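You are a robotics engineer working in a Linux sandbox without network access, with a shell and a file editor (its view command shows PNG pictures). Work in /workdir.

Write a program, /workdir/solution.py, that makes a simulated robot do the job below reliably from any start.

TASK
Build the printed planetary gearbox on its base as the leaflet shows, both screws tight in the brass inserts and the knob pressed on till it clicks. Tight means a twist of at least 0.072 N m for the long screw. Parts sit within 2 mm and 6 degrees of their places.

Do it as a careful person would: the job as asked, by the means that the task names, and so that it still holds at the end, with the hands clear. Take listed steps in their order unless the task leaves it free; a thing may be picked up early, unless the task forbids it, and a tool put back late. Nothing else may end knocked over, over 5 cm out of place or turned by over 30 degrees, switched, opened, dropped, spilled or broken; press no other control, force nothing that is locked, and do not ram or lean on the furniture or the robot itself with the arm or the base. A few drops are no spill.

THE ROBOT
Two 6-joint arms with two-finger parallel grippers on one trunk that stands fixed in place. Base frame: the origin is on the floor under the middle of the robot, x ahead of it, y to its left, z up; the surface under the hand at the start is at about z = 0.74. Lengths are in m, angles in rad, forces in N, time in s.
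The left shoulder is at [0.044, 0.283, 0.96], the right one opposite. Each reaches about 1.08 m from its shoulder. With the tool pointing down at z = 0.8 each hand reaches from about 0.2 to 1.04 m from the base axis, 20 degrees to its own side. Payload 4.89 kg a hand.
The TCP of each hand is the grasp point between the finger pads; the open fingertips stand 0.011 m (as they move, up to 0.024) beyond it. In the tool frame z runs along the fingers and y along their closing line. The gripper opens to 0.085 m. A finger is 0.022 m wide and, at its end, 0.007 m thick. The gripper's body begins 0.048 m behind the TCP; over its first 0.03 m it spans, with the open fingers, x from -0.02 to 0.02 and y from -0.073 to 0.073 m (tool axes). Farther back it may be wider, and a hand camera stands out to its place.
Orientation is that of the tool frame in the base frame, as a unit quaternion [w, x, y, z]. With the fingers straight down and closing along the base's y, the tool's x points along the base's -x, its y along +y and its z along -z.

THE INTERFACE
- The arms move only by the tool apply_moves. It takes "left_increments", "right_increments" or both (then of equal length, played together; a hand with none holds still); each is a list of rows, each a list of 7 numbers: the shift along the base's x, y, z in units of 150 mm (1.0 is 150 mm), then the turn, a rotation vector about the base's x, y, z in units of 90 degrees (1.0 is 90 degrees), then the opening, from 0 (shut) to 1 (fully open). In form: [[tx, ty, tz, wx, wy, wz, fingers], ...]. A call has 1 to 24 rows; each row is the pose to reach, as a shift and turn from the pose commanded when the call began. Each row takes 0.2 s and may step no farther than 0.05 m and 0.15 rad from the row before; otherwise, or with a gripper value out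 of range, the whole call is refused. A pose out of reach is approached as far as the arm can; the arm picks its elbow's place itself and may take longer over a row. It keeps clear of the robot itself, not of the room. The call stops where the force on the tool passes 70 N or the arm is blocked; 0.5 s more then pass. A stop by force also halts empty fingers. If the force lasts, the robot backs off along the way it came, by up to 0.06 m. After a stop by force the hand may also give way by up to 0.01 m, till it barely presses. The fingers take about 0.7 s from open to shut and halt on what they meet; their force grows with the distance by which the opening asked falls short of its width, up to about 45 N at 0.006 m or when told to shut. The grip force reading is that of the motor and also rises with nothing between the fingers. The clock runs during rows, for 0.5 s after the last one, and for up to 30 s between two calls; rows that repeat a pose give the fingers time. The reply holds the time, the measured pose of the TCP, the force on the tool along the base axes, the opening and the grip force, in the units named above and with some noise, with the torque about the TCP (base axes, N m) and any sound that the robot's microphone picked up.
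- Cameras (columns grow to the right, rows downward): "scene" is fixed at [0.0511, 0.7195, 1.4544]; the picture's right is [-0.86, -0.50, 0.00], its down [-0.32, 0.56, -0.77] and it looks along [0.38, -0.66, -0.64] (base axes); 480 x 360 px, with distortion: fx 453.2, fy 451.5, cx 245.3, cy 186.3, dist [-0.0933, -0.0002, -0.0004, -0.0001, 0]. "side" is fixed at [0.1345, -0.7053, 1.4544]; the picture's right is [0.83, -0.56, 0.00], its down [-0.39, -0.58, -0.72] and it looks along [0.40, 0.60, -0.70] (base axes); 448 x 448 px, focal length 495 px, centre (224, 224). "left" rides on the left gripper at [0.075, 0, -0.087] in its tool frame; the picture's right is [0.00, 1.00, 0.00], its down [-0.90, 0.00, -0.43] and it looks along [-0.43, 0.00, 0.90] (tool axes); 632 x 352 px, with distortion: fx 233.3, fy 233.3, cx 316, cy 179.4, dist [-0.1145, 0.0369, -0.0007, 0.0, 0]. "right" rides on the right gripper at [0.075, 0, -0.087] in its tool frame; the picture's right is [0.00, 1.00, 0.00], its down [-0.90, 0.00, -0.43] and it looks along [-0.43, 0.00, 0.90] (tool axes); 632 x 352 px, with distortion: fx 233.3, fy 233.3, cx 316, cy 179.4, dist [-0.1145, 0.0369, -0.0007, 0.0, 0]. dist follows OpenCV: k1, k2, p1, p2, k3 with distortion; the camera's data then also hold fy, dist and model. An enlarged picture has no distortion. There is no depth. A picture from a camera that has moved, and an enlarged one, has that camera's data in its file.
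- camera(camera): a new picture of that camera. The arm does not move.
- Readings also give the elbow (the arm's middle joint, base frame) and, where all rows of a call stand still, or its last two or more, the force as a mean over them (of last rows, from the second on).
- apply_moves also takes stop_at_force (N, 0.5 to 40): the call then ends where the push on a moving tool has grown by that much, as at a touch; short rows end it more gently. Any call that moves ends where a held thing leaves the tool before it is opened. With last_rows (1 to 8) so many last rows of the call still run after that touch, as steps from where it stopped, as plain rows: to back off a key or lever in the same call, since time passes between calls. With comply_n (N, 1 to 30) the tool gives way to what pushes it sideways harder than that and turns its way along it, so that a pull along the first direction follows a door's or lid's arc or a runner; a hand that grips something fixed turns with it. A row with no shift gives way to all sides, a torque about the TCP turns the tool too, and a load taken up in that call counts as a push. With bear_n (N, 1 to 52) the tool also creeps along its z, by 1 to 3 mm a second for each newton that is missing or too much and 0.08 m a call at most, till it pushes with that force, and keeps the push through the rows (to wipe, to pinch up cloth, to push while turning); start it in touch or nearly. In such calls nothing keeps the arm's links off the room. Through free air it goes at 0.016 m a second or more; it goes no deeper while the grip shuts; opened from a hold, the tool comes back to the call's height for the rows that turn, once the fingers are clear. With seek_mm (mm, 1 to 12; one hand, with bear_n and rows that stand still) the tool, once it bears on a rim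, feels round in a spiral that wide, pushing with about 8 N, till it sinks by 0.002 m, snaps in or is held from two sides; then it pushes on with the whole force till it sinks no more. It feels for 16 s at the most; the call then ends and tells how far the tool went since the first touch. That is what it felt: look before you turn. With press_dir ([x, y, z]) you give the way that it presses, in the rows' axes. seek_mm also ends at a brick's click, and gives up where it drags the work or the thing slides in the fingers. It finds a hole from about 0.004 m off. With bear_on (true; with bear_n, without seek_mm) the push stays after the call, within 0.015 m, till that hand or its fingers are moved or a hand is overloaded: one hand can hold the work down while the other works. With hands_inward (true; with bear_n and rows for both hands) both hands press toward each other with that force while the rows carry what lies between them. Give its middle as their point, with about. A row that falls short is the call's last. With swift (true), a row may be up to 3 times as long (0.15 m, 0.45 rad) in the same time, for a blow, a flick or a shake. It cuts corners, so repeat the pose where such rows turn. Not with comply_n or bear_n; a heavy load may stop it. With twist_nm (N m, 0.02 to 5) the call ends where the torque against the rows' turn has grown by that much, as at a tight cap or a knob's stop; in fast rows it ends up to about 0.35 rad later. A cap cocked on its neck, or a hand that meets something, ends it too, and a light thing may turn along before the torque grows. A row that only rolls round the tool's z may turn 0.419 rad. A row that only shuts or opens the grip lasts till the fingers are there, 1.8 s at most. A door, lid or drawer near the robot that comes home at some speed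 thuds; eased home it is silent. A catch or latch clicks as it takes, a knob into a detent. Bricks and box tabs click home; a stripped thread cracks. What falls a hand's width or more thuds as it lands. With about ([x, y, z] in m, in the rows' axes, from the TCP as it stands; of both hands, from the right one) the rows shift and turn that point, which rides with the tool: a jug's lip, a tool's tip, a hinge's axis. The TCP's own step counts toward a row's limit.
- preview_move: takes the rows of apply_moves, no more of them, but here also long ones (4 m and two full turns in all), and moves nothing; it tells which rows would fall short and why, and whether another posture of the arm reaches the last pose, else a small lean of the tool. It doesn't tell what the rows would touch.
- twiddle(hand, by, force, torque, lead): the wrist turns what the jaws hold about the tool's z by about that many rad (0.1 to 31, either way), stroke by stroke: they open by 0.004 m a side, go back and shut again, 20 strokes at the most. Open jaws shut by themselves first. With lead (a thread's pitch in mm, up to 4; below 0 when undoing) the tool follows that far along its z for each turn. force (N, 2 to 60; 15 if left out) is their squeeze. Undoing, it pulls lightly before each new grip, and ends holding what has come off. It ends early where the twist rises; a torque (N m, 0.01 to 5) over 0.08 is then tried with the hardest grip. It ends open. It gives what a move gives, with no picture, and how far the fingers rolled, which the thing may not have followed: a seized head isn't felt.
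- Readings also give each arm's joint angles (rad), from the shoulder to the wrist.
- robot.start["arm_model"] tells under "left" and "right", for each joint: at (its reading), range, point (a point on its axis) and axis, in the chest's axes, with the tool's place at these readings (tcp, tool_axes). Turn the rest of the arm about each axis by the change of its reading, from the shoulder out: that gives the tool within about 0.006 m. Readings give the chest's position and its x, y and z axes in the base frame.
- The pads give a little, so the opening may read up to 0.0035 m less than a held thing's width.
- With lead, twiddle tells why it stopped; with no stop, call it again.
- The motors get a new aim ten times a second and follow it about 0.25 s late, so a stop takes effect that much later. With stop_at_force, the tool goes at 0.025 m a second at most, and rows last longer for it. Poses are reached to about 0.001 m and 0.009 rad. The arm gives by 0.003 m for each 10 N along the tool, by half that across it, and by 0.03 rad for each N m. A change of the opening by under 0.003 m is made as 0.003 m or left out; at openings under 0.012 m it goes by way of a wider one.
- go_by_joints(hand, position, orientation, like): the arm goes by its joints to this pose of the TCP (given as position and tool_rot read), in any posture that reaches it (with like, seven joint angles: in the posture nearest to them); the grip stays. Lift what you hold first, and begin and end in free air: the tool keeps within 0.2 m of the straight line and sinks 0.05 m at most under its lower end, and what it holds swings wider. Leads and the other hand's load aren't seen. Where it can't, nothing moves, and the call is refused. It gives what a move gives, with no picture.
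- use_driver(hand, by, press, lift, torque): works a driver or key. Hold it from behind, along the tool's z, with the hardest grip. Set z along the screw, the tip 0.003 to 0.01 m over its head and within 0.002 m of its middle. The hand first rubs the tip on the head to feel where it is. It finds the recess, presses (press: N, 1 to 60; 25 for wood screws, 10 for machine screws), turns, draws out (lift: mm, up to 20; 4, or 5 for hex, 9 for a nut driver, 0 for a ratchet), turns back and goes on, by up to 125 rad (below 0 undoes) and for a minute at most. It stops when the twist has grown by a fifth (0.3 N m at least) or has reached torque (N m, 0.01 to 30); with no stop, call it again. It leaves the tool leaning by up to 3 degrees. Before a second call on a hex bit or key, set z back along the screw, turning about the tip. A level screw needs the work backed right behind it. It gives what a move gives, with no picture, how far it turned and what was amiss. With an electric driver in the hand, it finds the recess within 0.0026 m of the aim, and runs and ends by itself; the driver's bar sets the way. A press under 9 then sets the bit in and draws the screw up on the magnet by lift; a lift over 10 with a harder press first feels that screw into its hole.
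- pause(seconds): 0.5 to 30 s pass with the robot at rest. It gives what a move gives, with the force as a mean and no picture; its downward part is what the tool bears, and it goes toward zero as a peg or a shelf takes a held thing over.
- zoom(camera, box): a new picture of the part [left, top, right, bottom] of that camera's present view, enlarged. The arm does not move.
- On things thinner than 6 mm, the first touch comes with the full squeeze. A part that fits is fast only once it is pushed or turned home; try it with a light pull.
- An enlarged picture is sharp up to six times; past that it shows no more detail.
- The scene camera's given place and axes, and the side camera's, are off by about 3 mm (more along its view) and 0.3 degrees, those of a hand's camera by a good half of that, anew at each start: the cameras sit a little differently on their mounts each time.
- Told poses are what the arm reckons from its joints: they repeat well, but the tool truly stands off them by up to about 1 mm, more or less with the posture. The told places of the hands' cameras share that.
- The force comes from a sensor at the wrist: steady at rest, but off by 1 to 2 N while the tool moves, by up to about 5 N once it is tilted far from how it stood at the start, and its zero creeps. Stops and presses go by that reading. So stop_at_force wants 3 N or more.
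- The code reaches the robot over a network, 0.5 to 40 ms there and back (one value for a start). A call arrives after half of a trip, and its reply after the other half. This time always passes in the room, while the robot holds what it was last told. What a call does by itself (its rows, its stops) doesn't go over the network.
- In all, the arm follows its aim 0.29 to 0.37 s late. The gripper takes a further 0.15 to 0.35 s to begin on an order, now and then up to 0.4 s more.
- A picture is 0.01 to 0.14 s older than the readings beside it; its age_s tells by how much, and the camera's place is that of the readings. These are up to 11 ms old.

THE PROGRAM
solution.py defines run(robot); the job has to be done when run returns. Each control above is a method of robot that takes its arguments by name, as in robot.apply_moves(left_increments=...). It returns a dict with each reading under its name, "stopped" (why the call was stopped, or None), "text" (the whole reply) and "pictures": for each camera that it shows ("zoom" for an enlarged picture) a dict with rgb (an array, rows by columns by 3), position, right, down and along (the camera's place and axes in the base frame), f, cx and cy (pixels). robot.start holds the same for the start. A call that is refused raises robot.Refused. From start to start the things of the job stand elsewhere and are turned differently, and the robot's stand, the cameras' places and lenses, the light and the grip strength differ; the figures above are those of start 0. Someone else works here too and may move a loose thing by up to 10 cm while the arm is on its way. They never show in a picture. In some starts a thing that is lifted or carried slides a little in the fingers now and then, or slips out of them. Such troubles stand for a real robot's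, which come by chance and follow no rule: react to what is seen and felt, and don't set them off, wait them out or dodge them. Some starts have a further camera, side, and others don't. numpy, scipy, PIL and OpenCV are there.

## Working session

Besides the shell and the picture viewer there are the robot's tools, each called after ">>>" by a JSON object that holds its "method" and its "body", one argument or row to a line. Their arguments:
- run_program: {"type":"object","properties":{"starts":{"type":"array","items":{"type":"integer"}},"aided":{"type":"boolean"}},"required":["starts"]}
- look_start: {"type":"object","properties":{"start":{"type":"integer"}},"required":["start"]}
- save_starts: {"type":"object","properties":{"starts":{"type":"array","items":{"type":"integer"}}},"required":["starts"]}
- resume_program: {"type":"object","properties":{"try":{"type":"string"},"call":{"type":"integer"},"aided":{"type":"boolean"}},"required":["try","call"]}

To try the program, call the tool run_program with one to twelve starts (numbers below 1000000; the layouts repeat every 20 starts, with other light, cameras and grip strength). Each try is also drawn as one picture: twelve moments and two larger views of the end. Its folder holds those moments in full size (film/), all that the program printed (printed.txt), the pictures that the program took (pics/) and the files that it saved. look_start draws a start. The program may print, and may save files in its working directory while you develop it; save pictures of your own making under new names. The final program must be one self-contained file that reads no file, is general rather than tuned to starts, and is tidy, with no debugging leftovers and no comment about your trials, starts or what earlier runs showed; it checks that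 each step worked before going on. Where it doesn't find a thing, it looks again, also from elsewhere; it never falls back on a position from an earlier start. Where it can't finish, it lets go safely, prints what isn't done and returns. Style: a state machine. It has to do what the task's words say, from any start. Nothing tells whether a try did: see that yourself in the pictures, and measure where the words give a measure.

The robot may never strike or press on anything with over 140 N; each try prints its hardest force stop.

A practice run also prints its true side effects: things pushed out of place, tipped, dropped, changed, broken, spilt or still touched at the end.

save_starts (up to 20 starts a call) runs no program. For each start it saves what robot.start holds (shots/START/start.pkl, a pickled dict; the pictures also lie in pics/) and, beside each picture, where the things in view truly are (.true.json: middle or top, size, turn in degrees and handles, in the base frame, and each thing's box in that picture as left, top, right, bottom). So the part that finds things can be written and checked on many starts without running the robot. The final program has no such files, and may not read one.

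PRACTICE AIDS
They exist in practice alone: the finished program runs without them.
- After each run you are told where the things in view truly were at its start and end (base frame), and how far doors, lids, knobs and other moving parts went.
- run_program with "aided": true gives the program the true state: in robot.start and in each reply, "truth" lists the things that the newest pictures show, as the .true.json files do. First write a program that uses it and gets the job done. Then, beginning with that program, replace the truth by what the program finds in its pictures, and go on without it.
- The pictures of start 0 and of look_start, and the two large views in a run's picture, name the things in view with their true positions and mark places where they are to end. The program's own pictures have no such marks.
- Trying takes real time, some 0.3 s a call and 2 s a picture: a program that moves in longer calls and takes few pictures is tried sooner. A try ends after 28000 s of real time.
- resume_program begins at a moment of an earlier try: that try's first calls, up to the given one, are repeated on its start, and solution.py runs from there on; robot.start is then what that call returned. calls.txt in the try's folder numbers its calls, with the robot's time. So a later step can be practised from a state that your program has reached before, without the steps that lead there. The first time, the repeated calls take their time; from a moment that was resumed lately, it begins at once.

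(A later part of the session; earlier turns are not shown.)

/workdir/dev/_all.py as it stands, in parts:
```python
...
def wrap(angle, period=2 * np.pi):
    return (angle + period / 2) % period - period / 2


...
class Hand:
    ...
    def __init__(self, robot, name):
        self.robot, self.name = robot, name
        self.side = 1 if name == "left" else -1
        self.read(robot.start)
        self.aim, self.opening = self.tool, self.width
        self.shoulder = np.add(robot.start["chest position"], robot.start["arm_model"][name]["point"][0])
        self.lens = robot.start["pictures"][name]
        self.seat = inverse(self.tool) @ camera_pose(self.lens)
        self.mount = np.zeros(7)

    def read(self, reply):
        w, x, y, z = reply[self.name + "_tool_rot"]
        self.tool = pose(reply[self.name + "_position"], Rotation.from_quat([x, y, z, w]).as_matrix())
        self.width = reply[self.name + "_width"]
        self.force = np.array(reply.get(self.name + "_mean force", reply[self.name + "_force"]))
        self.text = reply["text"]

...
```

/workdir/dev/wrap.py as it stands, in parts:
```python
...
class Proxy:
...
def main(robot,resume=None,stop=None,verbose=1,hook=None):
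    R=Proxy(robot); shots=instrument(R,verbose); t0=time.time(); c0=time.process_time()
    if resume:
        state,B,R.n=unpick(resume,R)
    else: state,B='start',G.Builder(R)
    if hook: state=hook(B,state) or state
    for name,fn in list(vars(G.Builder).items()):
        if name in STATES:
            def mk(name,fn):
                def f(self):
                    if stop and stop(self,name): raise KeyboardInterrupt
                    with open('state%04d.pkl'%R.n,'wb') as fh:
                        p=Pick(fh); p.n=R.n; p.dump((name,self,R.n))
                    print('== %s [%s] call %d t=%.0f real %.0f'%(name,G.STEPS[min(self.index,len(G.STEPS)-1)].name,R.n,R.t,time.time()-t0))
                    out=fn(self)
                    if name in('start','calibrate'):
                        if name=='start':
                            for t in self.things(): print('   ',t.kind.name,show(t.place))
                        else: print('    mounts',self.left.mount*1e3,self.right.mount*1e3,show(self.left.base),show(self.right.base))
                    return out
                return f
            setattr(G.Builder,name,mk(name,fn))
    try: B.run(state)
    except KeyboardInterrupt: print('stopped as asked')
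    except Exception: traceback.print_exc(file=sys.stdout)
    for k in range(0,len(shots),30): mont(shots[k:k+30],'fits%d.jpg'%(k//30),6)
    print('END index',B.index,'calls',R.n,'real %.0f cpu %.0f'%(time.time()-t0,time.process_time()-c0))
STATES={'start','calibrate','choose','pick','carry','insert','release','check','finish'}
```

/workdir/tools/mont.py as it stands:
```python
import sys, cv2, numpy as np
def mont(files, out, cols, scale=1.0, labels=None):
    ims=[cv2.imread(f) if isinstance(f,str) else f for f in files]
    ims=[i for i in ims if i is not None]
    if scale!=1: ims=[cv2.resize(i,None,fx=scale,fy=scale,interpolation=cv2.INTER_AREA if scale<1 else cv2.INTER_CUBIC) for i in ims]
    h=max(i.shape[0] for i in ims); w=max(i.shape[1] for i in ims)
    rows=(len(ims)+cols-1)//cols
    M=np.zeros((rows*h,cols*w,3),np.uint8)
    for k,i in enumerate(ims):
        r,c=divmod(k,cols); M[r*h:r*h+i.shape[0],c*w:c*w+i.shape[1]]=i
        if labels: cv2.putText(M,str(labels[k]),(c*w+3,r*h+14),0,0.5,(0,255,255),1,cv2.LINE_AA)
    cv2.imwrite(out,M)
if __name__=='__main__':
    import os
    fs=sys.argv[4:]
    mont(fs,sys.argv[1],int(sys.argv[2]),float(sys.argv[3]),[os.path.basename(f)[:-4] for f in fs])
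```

>>> {"method": "run_program", "body": {
  "starts": [0]
}}

```text
start 0: the program ran to its end; ended at 0 s after 1 calls; force stops 0; side effects: none; picture: runs/012_start0/film.png
truly, at the start (base frame, m): gearbox base middle [0.396, -0.002, 0.755], turned -109.0 degrees; planet gear middle [0.419, 0.369, 0.746], turned -156.0 degrees; planet gear middle [0.328, 0.325, 0.746], turned -124.0 degrees; planet gear middle [0.216, 0.142, 0.746], turned -154.0 degrees; planet gear middle [0.554, -0.005, 0.746], turned -128.0 degrees; planet gear middle [0.492, -0.028, 0.746], turned -65.0 degrees; planet gear middle [0.237, -0.007, 0.746], turned 8.0 degrees; ball bearing middle [0.302, 0.107, 0.756], turned -90.0 degrees; ball bearing middle [0.358, 0.107, 0.756], turned -90.0 degrees; output carrier middle [0.256, -0.088, 0.757], turned 56.0 degrees; middle carrier middle [0.532, -0.257, 0.756], turned -15.0 degrees; sun gear middle [0.454, -0.277, 0.761], turned -143.0 degrees; dowel pin middle [0.321, -0.17, 0.785], turned -81.0 degrees; dowel pin middle [0.326, -0.204, 0.785], turned -81.0 degrees; ring gear middle [0.454, 0.155, 0.752], turned 43.0 degrees; ring gear middle [0.516, 0.252, 0.752], turned -31.0 degrees
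truly, at the end (base frame, m): gearbox base middle [0.396, -0.002, 0.755], turned -109.0 degrees; planet gear middle [0.419, 0.369, 0.746], turned -156.0 degrees; planet gear middle [0.328, 0.325, 0.746], turned -124.0 degrees; planet gear middle [0.216, 0.142, 0.746], turned -154.0 degrees; planet gear middle [0.554, -0.005, 0.746], turned -128.0 degrees; planet gear middle [0.492, -0.028, 0.746], turned -65.0 degrees; planet gear middle [0.237, -0.007, 0.746], turned 8.0 degrees; ball bearing middle [0.302, 0.107, 0.756], turned -90.0 degrees; ball bearing middle [0.358, 0.107, 0.756], turned -90.0 degrees; output carrier middle [0.256, -0.088, 0.757], turned 56.0 degrees; middle carrier middle [0.532, -0.257, 0.756], turned -15.0 degrees; sun gear middle [0.454, -0.277, 0.761], turned -143.0 degrees; dowel pin middle [0.321, -0.17, 0.785], turned -81.0 degrees; dowel pin middle [0.326, -0.204, 0.785], turned -81.0 degrees; ring gear middle [0.454, 0.155, 0.752], turned 43.0 degrees; ring gear middle [0.516, 0.252, 0.752], turned -31.0 degrees
== start [the bearing in the base] call 0 t=0 real 0
      go<start             #0 r [ 704.40 -331.40 1026.50] yaw    0.0 tilt  0.0 err   0.0   0.0 -93.5 F   0.0   0.0   0.0 w 85.2 STOP
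Traceback (most recent call last):
  File "/workdir/dev/wrap.py", line 90, in main
    try: B.run(state)
         ~~~~~^^^^^^^
  File "/workdir/dev/_all.py", line 1179, in run
    state = getattr(self, state)()
  File "/workdir/dev/wrap.py", line 82, in f
    out=fn(self)
  File "/workdir/dev/_all.py", line 959, in start
    self.right.go(shift(z=1.12 - self.right.aim[2, 3]) @ self.right.aim)
    ~~~~~~~~~~~~~^^^^^^^^^^^^^^^^^^^^^^^^^^^^^^^^^^^^^^^^^^^^^^^^^^^^^^^
  File "/workdir/dev/_all.py", line 716, in go
    return self.play(poses[1:] + poses[-1:] * 2, **options)
           ~~~~~~~~~^^^^^^^^^^^^^^^^^^^^^^^^^^^^^^^^^^^^^^^
  File "/workdir/dev/wrap.py", line 59, in logplay
    ok=play(s,poses,**o); return ok
  File "/workdir/dev/_all.py", line 701, in play
    reply = self.robot.apply_moves(**{self.name + "_increments": np.array(rows).tolist()}, **options)
  File "/workdir/dev/wrap.py", line 10, in call
    r=f(**k); s.n+=1; s.t=r.get('t',s.t)
Refused: 1.0023529411764704 is not a number from 0 to 1
END index 0 calls 0 real 0 cpu 0
```

```bash
cd /workdir && d=$(ls -d runs/* | tail -1); ls $d | tr '\n' ' '; cat $d/printed.txt
```

```text
film film.png pics printed.txt solution.py state0000.pkl == start [the bearing in the base] call 0 t=0 real 0
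      go<start             #0 r [ 704.40 -331.40 1026.50] yaw    0.0 tilt  0.0 err   0.0   0.0 -93.5 F   0.0   0.0   0.0 w 85.2 STOP
Traceback (most recent call last):
  File "/workdir/dev/wrap.py", line 90, in main
    try: B.run(state)
         ~~~~~^^^^^^^
  File "/workdir/dev/_all.py", line 1179, in run
    state = getattr(self, state)()
  File "/workdir/dev/wrap.py", line 82, in f
    out=fn(self)
  File "/workdir/dev/_all.py", line 959, in start
    self.right.go(shift(z=1.12 - self.right.aim[2, 3]) @ self.right.aim)
    ~~~~~~~~~~~~~^^^^^^^^^^^^^^^^^^^^^^^^^^^^^^^^^^^^^^^^^^^^^^^^^^^^^^^
  File "/workdir/dev/_all.py", line 716, in go
    return self.play(poses[1:] + poses[-1:] * 2, **options)
           ~~~~~~~~~^^^^^^^^^^^^^^^^^^^^^^^^^^^^^^^^^^^^^^^
  File "/workdir/dev/wrap.py", line 59, in logplay
    ok=play(s,poses,**o); return ok
  File "/workdir/dev/_all.py", line 701, in play
    reply = self.robot.apply_moves(**{self.name + "_increments": np.array(rows).tolist()}, **options)
  File "/workdir/dev/wrap.py", line 10, in call
    r=f(**k); s.n+=1; s.t=r.get('t',s.t)
Refused: 1.0023529411764704 is not a number from 0 to 1
END index 0 calls 0 real 0 cpu 0
```

```bash
cd /workdir && sed -i 's/self.aim, self.opening = self.tool, self.width/self.aim, self.opening = self.tool, FULL_WIDTH/' src/f_hand.py && python3 - <<'EOF'
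s=open('dev/wrap.py').read()
s=s.replace("    R=Proxy(robot); shots","    out=sys.stdout; sys.stdout=open('log.txt','w',buffering=1); err=''\n    R=Proxy(robot); shots")
s=s.replace("    except Exception: traceback.print_exc(file=sys.stdout)","    except Exception as e: traceback.print_exc(file=sys.stdout); err=repr(e)[:150]")
s=s.replace("    print('END index',B.index,'calls',R.n,'real %.0f cpu %.0f'%(time.time()-t0,time.process_time()-c0))","    msg='END index %d calls %d real %.0f cpu %.0f %s'%(B.index,R.n,time.time()-t0,time.process_time()-c0,err)\n    print(msg); sys.stdout=out; print(msg)")
open('dev/wrap.py','w').write(s)
EOF
cat > tools/last.sh <<'EOF'
#!/bin/bash
ls -d /workdir/runs/* | tail -${1:-1}
EOF
chmod +x tools/last.sh
```

```text
(no output)
```

>>> {"method": "run_program", "body": {
  "starts": [0]
}}

```text
start 0: the program ran to its end; ended at 117 s after 52 calls; force stops 0; side effects: gear bearing0 is still touched; picture: runs/013_start0/film.png
truly, at the start (base frame, m): gearbox base middle [0.396, -0.002, 0.755], turned -109.0 degrees; planet gear middle [0.419, 0.369, 0.746], turned -156.0 degrees; planet gear middle [0.328, 0.325, 0.746], turned -124.0 degrees; planet gear middle [0.216, 0.142, 0.746], turned -154.0 degrees; planet gear middle [0.554, -0.005, 0.746], turned -128.0 degrees; planet gear middle [0.492, -0.028, 0.746], turned -65.0 degrees; planet gear middle [0.237, -0.007, 0.746], turned 8.0 degrees; ball bearing middle [0.302, 0.107, 0.756], turned -90.0 degrees; ball bearing middle [0.358, 0.107, 0.756], turned -90.0 degrees; output carrier middle [0.256, -0.088, 0.757], turned 56.0 degrees; middle carrier middle [0.532, -0.257, 0.756], turned -15.0 degrees; sun gear middle [0.454, -0.277, 0.761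], turned -143.0 degrees; dowel pin middle [0.321, -0.17, 0.785], turned -81.0 degrees; dowel pin middle [0.326, -0.204, 0.785], turned -81.0 degrees; ring gear middle [0.454, 0.155, 0.752], turned 43.0 degrees; ring gear middle [0.516, 0.252, 0.752], turned -31.0 degrees
truly, at the end (base frame, m): gearbox base middle [0.396, -0.002, 0.755], turned -109.0 degrees; planet gear middle [0.419, 0.369, 0.746], turned -156.0 degrees; planet gear middle [0.328, 0.325, 0.746], turned -124.0 degrees; planet gear middle [0.216, 0.142, 0.746], turned -154.0 degrees; planet gear middle [0.554, -0.005, 0.746], turned -128.0 degrees; planet gear middle [0.492, -0.028, 0.746], turned -65.0 degrees; planet gear middle [0.237, -0.007, 0.746], turned 8.0 degrees; ball bearing middle [0.304, 0.099, 0.756], turned -84.0 degrees; ball bearing middle [0.36, 0.101, 0.756], turned -87.0 degrees; output carrier middle [0.256, -0.088, 0.757], turned 56.0 degrees; middle carrier middle [0.532, -0.257, 0.756], turned -15.0 degrees; sun gear middle [0.454, -0.277, 0.761], turned -143.0 degrees; dowel pin middle [0.321, -0.17, 0.785], turned -81.0 degrees; dowel pin middle [0.326, -0.204, 0.785], turned -81.0 degrees; ring gear middle [0.454, 0.155, 0.752], turned 43.0 degrees; ring gear middle [0.516, 0.252, 0.752], turned -31.0 degrees
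END index 0 calls 52 real 167 cpu 29 Trouble('the fingers did not close on the part')
```

```bash
cd /workdir && d=$(tools/last.sh); cat $d/log.txt
```

```text
== start [the bearing in the base] call 0 t=0 real 0
      go<start             #1 r [ 704.20 -331.30 1120.20] yaw    0.0 tilt  0.0 err  -0.2   0.1   0.2 F   0.4  -0.2   0.4 w 85.2 
      go<park              #2 l [ 349.70  680.50 1149.90] yaw   -0.1 tilt  0.0 err  -0.3   0.5  -0.1 F  -0.2   0.5   0.1 w 85.2 
      go<take_survey       #3 r [ 704.30 -331.20 1120.20] yaw    0.0 tilt  0.0 err  -0.1   0.2   0.2 F   0.7  -0.1  -0.5 w 85.2 
      go<take_survey       #4 r [ 575.20 -480.00 1119.80] yaw    0.0 tilt  0.0 err   0.2   0.0  -0.2 F   0.3  -0.8  -0.4 w 85.2 
      go<take_survey       #6 r [ 574.50 -249.30 1120.00] yaw    0.0 tilt  0.0 err  -0.5   0.7   0.0 F   0.3  -0.1   0.5 w 85.2 
      go<take_survey       #8 r [ 575.10    0.50 1120.00] yaw    0.0 tilt  0.0 err   0.1   0.5   0.0 F   0.5   0.2  -0.1 w 85.2 
      go<take_survey       #10 r [ 575.30  200.70 1119.80] yaw    0.0 tilt  0.0 err   0.3   0.7  -0.2 F  -0.0  -0.6   0.8 w 85.2 
      go<take_survey       #12 r [ 335.40  200.70 1120.40] yaw    0.0 tilt  0.0 err   0.4   0.7   0.4 F  -0.0  -0.4  -0.7 w 85.2 
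      go<take_survey       #14 r [ 335.40    0.20 1119.60] yaw    0.0 tilt  0.0 err   0.4   0.2  -0.4 F   0.2  -1.1   0.1 w 85.2 
      go<take_survey       #16 r [ 335.10 -249.80 1119.70] yaw    0.0 tilt  0.0 err   0.1   0.2  -0.3 F   0.1  -0.4  -0.1 w 85.2 
      go<take_survey       #18 r [ 334.50 -480.00 1120.10] yaw    0.0 tilt  0.0 err  -0.5   0.0   0.1 F   0.6  -0.7   0.1 w 85.2 
    base [ 396.70   -3.45  741.09] yaw   71.1 tilt  0.0
    rack [ 329.45 -222.21  740.92] yaw  -80.7 tilt  0.0
    driver [ 527.37 -368.12  741.22] yaw   -2.3 tilt  0.0
    block [ 528.65 -368.02  740.72] yaw   88.5 tilt  0.0
    board [ 330.05  168.73  741.36] yaw   89.9 tilt  0.0
    bearing [ 302.18  105.79  754.36] yaw    0.0 tilt  0.0
    bearing [ 357.97  105.88  754.41] yaw    0.0 tilt  0.0
    output carrier [ 256.76  -89.08  741.38] yaw   55.5 tilt  0.0
    middle carrier [ 532.41 -257.06  741.38] yaw  105.6 tilt  0.0
    planet [ 554.59   -5.32  741.15] yaw   -0.0 tilt  0.0
    planet [ 492.74  -28.98  741.22] yaw    0.0 tilt  0.0
    planet [ 419.21  367.87  740.46] yaw    0.0 tilt  0.0
    planet [ 216.10  141.35  740.72] yaw    0.0 tilt  0.0
    planet [ 237.37   -8.02  740.86] yaw    0.0 tilt  0.0
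    planet [ 328.27  324.15  740.35] yaw    0.0 tilt  0.0
    ring [ 516.09  250.94  740.80] yaw   59.2 tilt  0.0
    ring [ 453.89  154.74  740.99] yaw   43.2 tilt  0.0
    sun gear [ 454.79 -278.77  739.96] yaw    0.0 tilt  0.0
    cover [ 413.27 -166.76  750.93] yaw   72.4 tilt  0.0
    knob [ 510.57 -101.51  740.93] yaw   -0.0 tilt  0.0
    dowel [ 320.94 -170.40  746.92] yaw  -80.7 tilt  0.0
    dowel [ 326.61 -204.94  746.92] yaw  -80.7 tilt  0.0
    screw [ 332.29 -239.48  746.92] yaw  -80.7 tilt  0.0
    screw [ 337.97 -274.01  746.92] yaw  -80.7 tilt  0.0
== calibrate [the bearing in the base] call 19 t=26 real 61
      go<park              #20 r [ 350.00 -680.20 1150.10] yaw    0.0 tilt  0.0 err   0.0  -0.2   0.1 F   0.5  -0.4   1.1 w 85.2 
      go<park              #33 l [ 349.80  680.60 1149.50] yaw    0.2 tilt  0.1 err  -0.2   0.6  -0.5 F  -0.1   0.4   0.2 w 85.2 
    mounts [ 1.123  -0.2083  0.0082  2.0736 -2.3006 -2.6892 -0.8625] [ 0.4767 -0.4913 -0.0389 -0.0624  0.506   0.1626  0.3585] [ 397.16   -2.79  741.69] yaw   71.2 tilt  0.0 [ 396.34   -2.51  740.80] yaw   71.1 tilt  0.0
== choose [the bearing in the base] call 44 t=102 real 147
== pick [the bearing in the base] call 44 t=102 real 148
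    pick           #48 [ 302.07  106.41  754.01] yaw   -0.0 tilt  4.0 share 0.70  moved -0.11  0.62 -0.35
      go<pick              #49 r [ 302.20  107.30  789.40] yaw   14.9 tilt  0.2 err   0.2   0.5   0.2 F   1.1   0.1   0.4 w 30.0 
      settle<pick          #50 r [ 302.10  107.20  789.60] yaw   14.9 tilt  0.2 err   0.2   0.8   0.5 F   0.3  -0.5   1.0 w 30.0 
      go<pick              #51 r [ 301.90  107.20  781.60] yaw   14.9 tilt  0.2 err   0.0   0.8   0.2 F   0.2   0.4   0.5 w 30.0 
      set_fingers<pick     #52 r [ 302.00  107.50  783.60] yaw   15.1 tilt  0.1 err   0.1   1.1   2.2 F  -0.4   0.3   4.3 w 0.0 
Traceback (most recent call last):
  File "/workdir/dev/wrap.py", line 91, in main
    try: B.run(state)
         ~~~~~^^^^^^^
  File "/workdir/dev/_all.py", line 1179, in run
    state = getattr(self, state)()
  File "/workdir/dev/wrap.py", line 83, in f
    out=fn(self)
  File "/workdir/dev/_all.py", line 1043, in pick
    raise Trouble("the fingers did not close on the part")
gearbox.Trouble: the fingers did not close on the part
END index 0 calls 52 real 167 cpu 29 Trouble('the fingers did not close on the part')
```

```bash
cd /workdir; wc -l src/*.py dev/*.py
```

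```text
    84 src/a_head.py
   103 src/b_shape.py
    92 src/c_kinds.py
   191 src/d_view.py
   117 src/e_survey.py
   159 src/f_hand.py
    67 src/g_room.py
   370 src/h_build.py
  1183 dev/_all.py
    36 dev/ba0.py
    24 dev/col0.py
    83 dev/dv.py
    41 dev/lib0.py
    45 dev/m1.py
    14 dev/m2.py
    36 dev/m3.py
    20 dev/m4.py
    25 dev/t_survey.py
     7 dev/truth.py
    41 dev/vis0.py
    97 dev/wrap.py
  2835 total
```

```bash
cd /workdir; cat src/a_head.py src/b_shape.py src/c_kinds.py
```

```text
"""Builds the printed planetary gearbox on its base, in the order of the leaflet.

Things are found by their colours in a survey of the table and then measured by fitting
their edges in enlarged pictures. A state machine takes each part through
FIND, PICK, CARRY, FIT and CHECK, and goes back to an earlier state where one fails.
"""
import itertools

import cv2
import numpy as np
from scipy.optimize import least_squares
from scipy.spatial.transform import Rotation

MM = 0.001
TABLE = 0.74
UP = np.array([0.0, 0.0, 1.0])


# ---------------------------------------------------------------- poses

def turn(vector):
    return Rotation.from_rotvec(vector).as_matrix()


def turn_vector(matrix):
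    return Rotation.from_matrix(matrix[:3, :3]).as_rotvec()


def pose(position=(0, 0, 0), rotation=np.eye(3)):
    matrix = np.eye(4)
    matrix[:3, :3], matrix[:3, 3] = rotation, position
    return matrix


def spin(angle):
    return pose(rotation=turn(UP * angle))


def shift(x=0.0, y=0.0, z=0.0):
    return pose((x, y, z))


def inverse(matrix):
    return pose(-matrix[:3, :3].T @ matrix[:3, 3], matrix[:3, :3].T)


def carry(matrix, points):
    return np.asarray(points) @ matrix[:3, :3].T + matrix[:3, 3]


def unit(vectors):
    return vectors / (np.linalg.norm(vectors, axis=-1, keepdims=True) + 1e-12)


def wrap(angle, period=2 * np.pi):
    return (angle + period / 2) % period - period / 2


def swing(axis):
    """The shortest turn that takes the vertical to this axis, as a rotation vector."""
    side = np.cross(UP, axis)
    if np.linalg.norm(side) < 1e-9:
        side = np.array([1e-9, 0, 0])
    return unit(side) * np.arccos(np.clip(axis[2], -1, 1))


def tilt_of(matrix):
    return np.arccos(np.clip(matrix[2, 2], -1, 1))


def yaw_of(matrix):
    level = turn(-swing(matrix[:3, 2])) @ matrix[:3, :3]
    return np.arctan2(level[1, 0], level[0, 0])


def upright(matrix):
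    return pose(matrix[:3, 3]) @ spin(yaw_of(matrix))


def apart(a, b):
    """The level distance between two poses."""
    return np.linalg.norm(a[:2, 3] - b[:2, 3])


# ---------------------------------------------------------------- shapes

# How the inside of an edge differs from its outside, as weights on red, green and blue.
ANY = (0, 0, 0)
DARKER = (-0.33, -0.33, -0.33)
LIGHTER = (0.33, 0.33, 0.33)
YELLOWER = (0.6, 0.2, -0.8)
REDDER = (0.7, -0.7, 0)
BLUER = (-0.7, 0, 0.7)


class Shape:
    """The edges that a thing shows and the solids that it fills. Sizes are given in mm."""

    def __init__(self):
        self.lines = np.zeros((0, 12))  # point, tangent, outward direction, look
        self.sides = []                 # cylinders whose outline depends on the view
        self.solids = []                # middle, half sizes, whether round

    def _add(self, points, tangents, outward, look):
        rows = np.hstack(np.broadcast_arrays(points * MM, tangents, outward, np.array(look, float)))
        self.lines = np.vstack([self.lines, rows])
        return self

    def rim(self, radius, z, look=ANY, at=((0, 0),)):
        count = int(np.clip(4 * radius + 6, 12, 56))
        angle = (np.arange(count) + 0.5) * 2 * np.pi / count
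        out = np.column_stack([np.cos(angle), np.sin(angle), 0 * angle])
        for x, y in at:
            self._add(out * radius + (x, y, z), np.cross(UP, out), out, look)
        return self

    def outline(self, half_x, half_y, z, look=ANY, at=(0, 0)):
        half = np.array([half_x, half_y, 0])
        for out in np.array([[1.0, 0, 0], [-1, 0, 0], [0, 1, 0], [0, -1, 0]]):
            along = np.cross(UP, out)
            length = abs(along @ half) - min(4, min(half_x, half_y) / 3)
            steps = np.linspace(-length, length, int(np.clip(length / 2, 4, 14)))[:, None]
            self._add(out * half + along * steps + (*at, z), along, out, look)
        return self

    def cylinder(self, radius, low, high, look=None, at=((0, 0),)):
        for x, y in at:
            middle = np.array([x, y, (low + high) / 2]) * MM
            half = np.array([radius, radius, (high - low) / 2]) * MM
            self.solids.append((middle, half, True))
            if look is not None:
                self.sides.append((middle, half, look))
        return self

    def box(self, half_x, half_y, low, high, at=(0, 0)):
        self.solids.append((np.array([*at, (low + high) / 2]) * MM,
                            np.array([half_x, half_y, (high - low) / 2]) * MM, False))
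        return self

    def plus(self, other, offset):
        """This shape joined with another one that is shifted by the offset (m)."""
        both = Shape()
        both.lines = np.vstack([self.lines, other.lines + np.r_[offset, np.zeros(9)]])
        both.sides = self.sides + [(middle + offset, *rest) for middle, *rest in other.sides]
        both.solids = self.solids + [(middle + offset, *rest) for middle, *rest in other.solids]
        return both

    def edges(self, eye):
        """The edge rows that can be seen from a point given in the shape's frame."""
        rows = [self.lines]
        for middle, half, look in self.sides:
            sight = (eye - middle) * (1, 1, 0)
            if np.linalg.norm(sight) < half[0] + 0.15 * abs(eye[2] - middle[2]):
                continue
            steps = np.linspace(-1, 1, int(np.clip(half[2] / MM, 3, 20))) * (half[2] - 1.2 * MM)
            angle = np.arccos(half[0] / np.linalg.norm(sight))
            for side in (-angle, angle):
                out = turn(UP * side) @ unit(sight)
                points = middle + out * half[0] + steps[:, None] * UP
                rows.append(np.hstack(np.broadcast_arrays(points, UP, out, np.array(look, float))))
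        rows = np.vstack(rows)
        return rows[~self.hides(rows[:, :3], eye)]

    def hides(self, points, eye, grow=-0.2 * MM):
        hidden = np.zeros(len(points), bool)
        ray = eye - points + 1e-12
        for middle, half, is_round in self.solids:
            start, half = points - middle, half + grow
            ends = np.sort([(-half - start) / ray, (half - start) / ray], axis=0)
            if is_round:
                a, b = (ray[:, :2] ** 2).sum(1), (ray[:, :2] * start[:, :2]).sum(1)
                square = b * b - a * ((start[:, :2] ** 2).sum(1) - half[0] ** 2)
                root = np.sqrt(np.maximum(square, 0))
                ends[:, :, 0] = ends[:, :, 1] = (-b - root) / a, (-b + root) / a
            hidden |= np.maximum(ends[0].max(1), 0) < np.minimum(ends[1].min(1), 1)
        return hidden

    def hulls(self):
        """Points that span each solid."""
        angle = np.arange(12) * np.pi / 6
        disc = np.column_stack([np.cos(angle), np.sin(angle)])
        square = np.array([[1, 1], [1, -1], [-1, -1], [-1, 1]])
        return [middle + half * np.array([(x, y, z) for z in (-1, 1)
                                          for x, y in (disc if is_round else square)])
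                for middle, half, is_round in self.solids]


# ---------------------------------------------------------------- the things of the kit

PINS = [(15 * np.cos(a), 15 * np.sin(a)) for a in np.arange(3) * 2 * np.pi / 3]
INSERTS = [(-22.5, 22.5), (22.5, -22.5)]
DOWEL_HOLES = [(22.5, 22.5), (-22.5, -22.5)]
CORNERS = INSERTS + DOWEL_HOLES
RACK_SLOTS = [-52.5, -17.5, 17.5, 52.5]
BOARD_PEGS = [(x, y) for x in (-20, 22, 64) for y in (-28, 28)]


class Kind:
    """A sort of thing. Its frame has the origin at its lower end and z up, as it is built in.

    mark: height (mm) and rings (colour, inner and outer radius, weight) by which it is spotted
    middle: height (mm) of the section that is gripped; tips: where the fingertips reach to
    period: the turn after which it looks the same, 0 if it is round
    rests: tilt (degrees) and height of the middle (mm) of the ways it can lie
    """

    def __init__(self, name, shape, mark=None, period=0.0, width=0.0, middle=0.0, tips=0.0,
                 rests=(), sure=0.5):
        self.name, self.shape, self.mark, self.period, self.sure = name, shape, mark, period, sure
        self.width, self.tips, self.middle = width * MM, tips * MM, UP * middle * MM
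        self.rests = rests or [(0, middle)]
        self.height = max(centre[2] + half[2] for centre, half, _ in shape.solids)


def carrier(stem, low):
    shape = Shape().cylinder(stem, 0, low).cylinder(20, low + 0.65, low + 7.35, ANY)
    shape.rim(20, low + 7.35).rim(20, low + 0.65).cylinder(2.45, low + 8, low + 17.7, ANY, PINS)
    return shape.rim(1.55, low + 19, ANY, PINS).rim(2.45, low + 17.7, ANY, PINS)


def square(high):
    shape = Shape().box(29.05, 29.05, 0, high).outline(29.05, 29.05, high).outline(29.05, 29.05, 0)
    return shape.rim(2.72, high, DARKER, CORNERS)


PLATE = (Shape().box(60, 45, 0, 10).box(29, 29, 10, 30).outline(59.5, 44.5, 9.5)
         .rim(3.2, 10, DARKER, [(x, y) for x in (-50, 50) for y in (-35, 35)]))
BASE = Kind("base", PLATE.plus(Shape().outline(29.05, 29.05, 30).rim(11.12, 30, DARKER)
                               .rim(4.5, 30, YELLOWER, INSERTS).rim(2.26, 30, DARKER, INSERTS)
                               .rim(2.6, 30, DARKER, DOWEL_HOLES), np.zeros(3)),
            (30, [("grey", 13, 26, 0.6), ("table", 30, 42, -1), ("light", 13, 20, 0.6), ("light", 0, 9, -0.6)]), np.pi)
BEARING = Kind("bearing", Shape().cylinder(11, 0, 7, ANY).rim(3.97, 7).rim(5.97, 7, LIGHTER)
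               .rim(9.38, 7, DARKER).rim(11, 7).rim(11, 0),
               (20, [("dim", 6.5, 9, 1), ("dim", 12, 16, -1), ("dim", 3.5, 5.5, -0.3)]),
               width=22, middle=5, tips=3.2, rests=[(0, 18), (0, 5), (0, 12)])
OUTPUT_CARRIER = Kind("output carrier", carrier(3.95, 16), (22, [("red", 0, 14, 1)]), 2 * np.pi / 3,
                      width=40, middle=20, tips=15.5, rests=[(0, 20), (45, 17)], sure=0.4)
MIDDLE_CARRIER = Kind("middle carrier", carrier(8.6, 13), (20, [("teal", 0, 14, 1)]), 2 * np.pi / 3,
                      width=40, middle=17, tips=14.5, rests=[(0, 17), (49, 17.5)], sure=0.4)
PLANET = Kind("planet", Shape().cylinder(6, 0, 12).cylinder(8.6, 1, 10).rim(2.59, 12, DARKER)
              .rim(6.03, 12, LIGHTER),
              (13, [("yellow", 3, 7, 1), ("yellow", 12, 16, -1)]),
              width=17, middle=7, tips=3, rests=[(0, 7), (0, 13), (28, 10)])
RING = Kind("ring", square(24).rim(23.9, 24, DARKER),
            (24, [("orange", 25, 29, 1), ("orange", 38, 44, -1)]), np.pi / 2,
            width=58, middle=15, tips=8)
SUN = Kind("sun gear", Shape().cylinder(8.6, 0, 10).cylinder(3.95, 13, 40.7, ANY).rim(2.8, 42)
           .rim(3.95, 40.7).rim(5.9, 11.6),
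           (11, [("pale", 0, 7, 1), ("table", 13, 18, 0.7), ("all", 13, 18, -0.7)]),
           width=8, middle=30, tips=20, sure=0.35)
COVER = Kind("cover", square(8).rim(11.16, 8, DARKER).rim(4.4, 4),
             (18, [("grey", 12, 26, 1), ("table", 38, 44, 0.3), ("all", 38, 44, -0.3)]), np.pi / 2,
             width=58, middle=4, tips=0.8, rests=[(0, 14), (0, 4)])
KNOB = Kind("knob", Shape().cylinder(9, 0, 11).cylinder(17, 11.1, 21.05, DARKER).rim(17, 21.05, DARKER)
            .rim(17, 11.1, DARKER),
            (20, [("black", 0, 14, 1), ("black", 21, 26, -1)]), width=34, middle=16, tips=10.5, sure=0.35)
DOWEL = Kind("dowel", Shape().cylinder(2.5, 3, 75, ANY).rim(1.4, 78).rim(2.5, 75).rim(1.4, 0),
             width=5, middle=65, tips=52, sure=0.3)
SCREW = Kind("screw", Shape().cylinder(2.5, 1, 61, ANY).cylinder(4.5, 61, 64, ANY).rim(4.5, 64)
             .rim(4.5, 61).rim(3.6, 65).rim(1.7, 0),
             width=9, middle=62.5, tips=58, sure=0.3)
RACK = Kind("rack", Shape().box(67.5, 12, 0, 36).outline(67.5, 12.1, 36, LIGHTER)
            .box(27, 22, 0, 22, (-40.4, -50)).outline(27, 22, 22, LIGHTER, (-40.4, -50))
            .rim(4, 22, DARKER, [(-40.4, -50)]).box(50, 23, 0, 12, (38, -50))
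            .rim(9.05, 12, DARKER, [(12.5, -50), (62.5, -50)]).box(79, 45, 0, 6, (9, -30)),
            (22, [("light", 0, 3, -0.6), ("light", 6, 10, 0.6), ("wood", 7, 18, 0.6), ("all", 7, 18, -0.6)],
             (-40.4, -50)), 2 * np.pi)
BOARD = Kind("board", Shape().box(85, 50, 0, 6).outline(85, 50, 6, REDDER)
             .cylinder(2.5, 6, 14, at=BOARD_PEGS).cylinder(8, 6, 13, at=[(-62, -28), (-62, 28)])
             .cylinder(3.5, 13, 18, at=[(-62, -28), (-62, 28)]), period=2 * np.pi, sure=0.3)
BLOCK = Kind("block", Shape().box(52.5, 35, 0, 70).outline(52.5, 35, 70, REDDER).rim(5, 70, DARKER),
             period=np.pi, sure=0.3)
DRIVER = Kind("driver", Shape().box(21, 21, 112, 222).box(16, 16, 222, 226).cylinder(14, 90, 112)
              .cylinder(3.2, 40, 90, ANY).outline(20.5, 20.5, 222, BLUER)
              .outline(5.1, 1.15, 226, LIGHTER).outline(1.15, 5.1, 226, LIGHTER),
              (226, [("blue", 7, 18, 1), ("blue", 0, 2, -0.5)]), np.pi / 2,
              width=42, middle=200, tips=180, sure=0.3)
```

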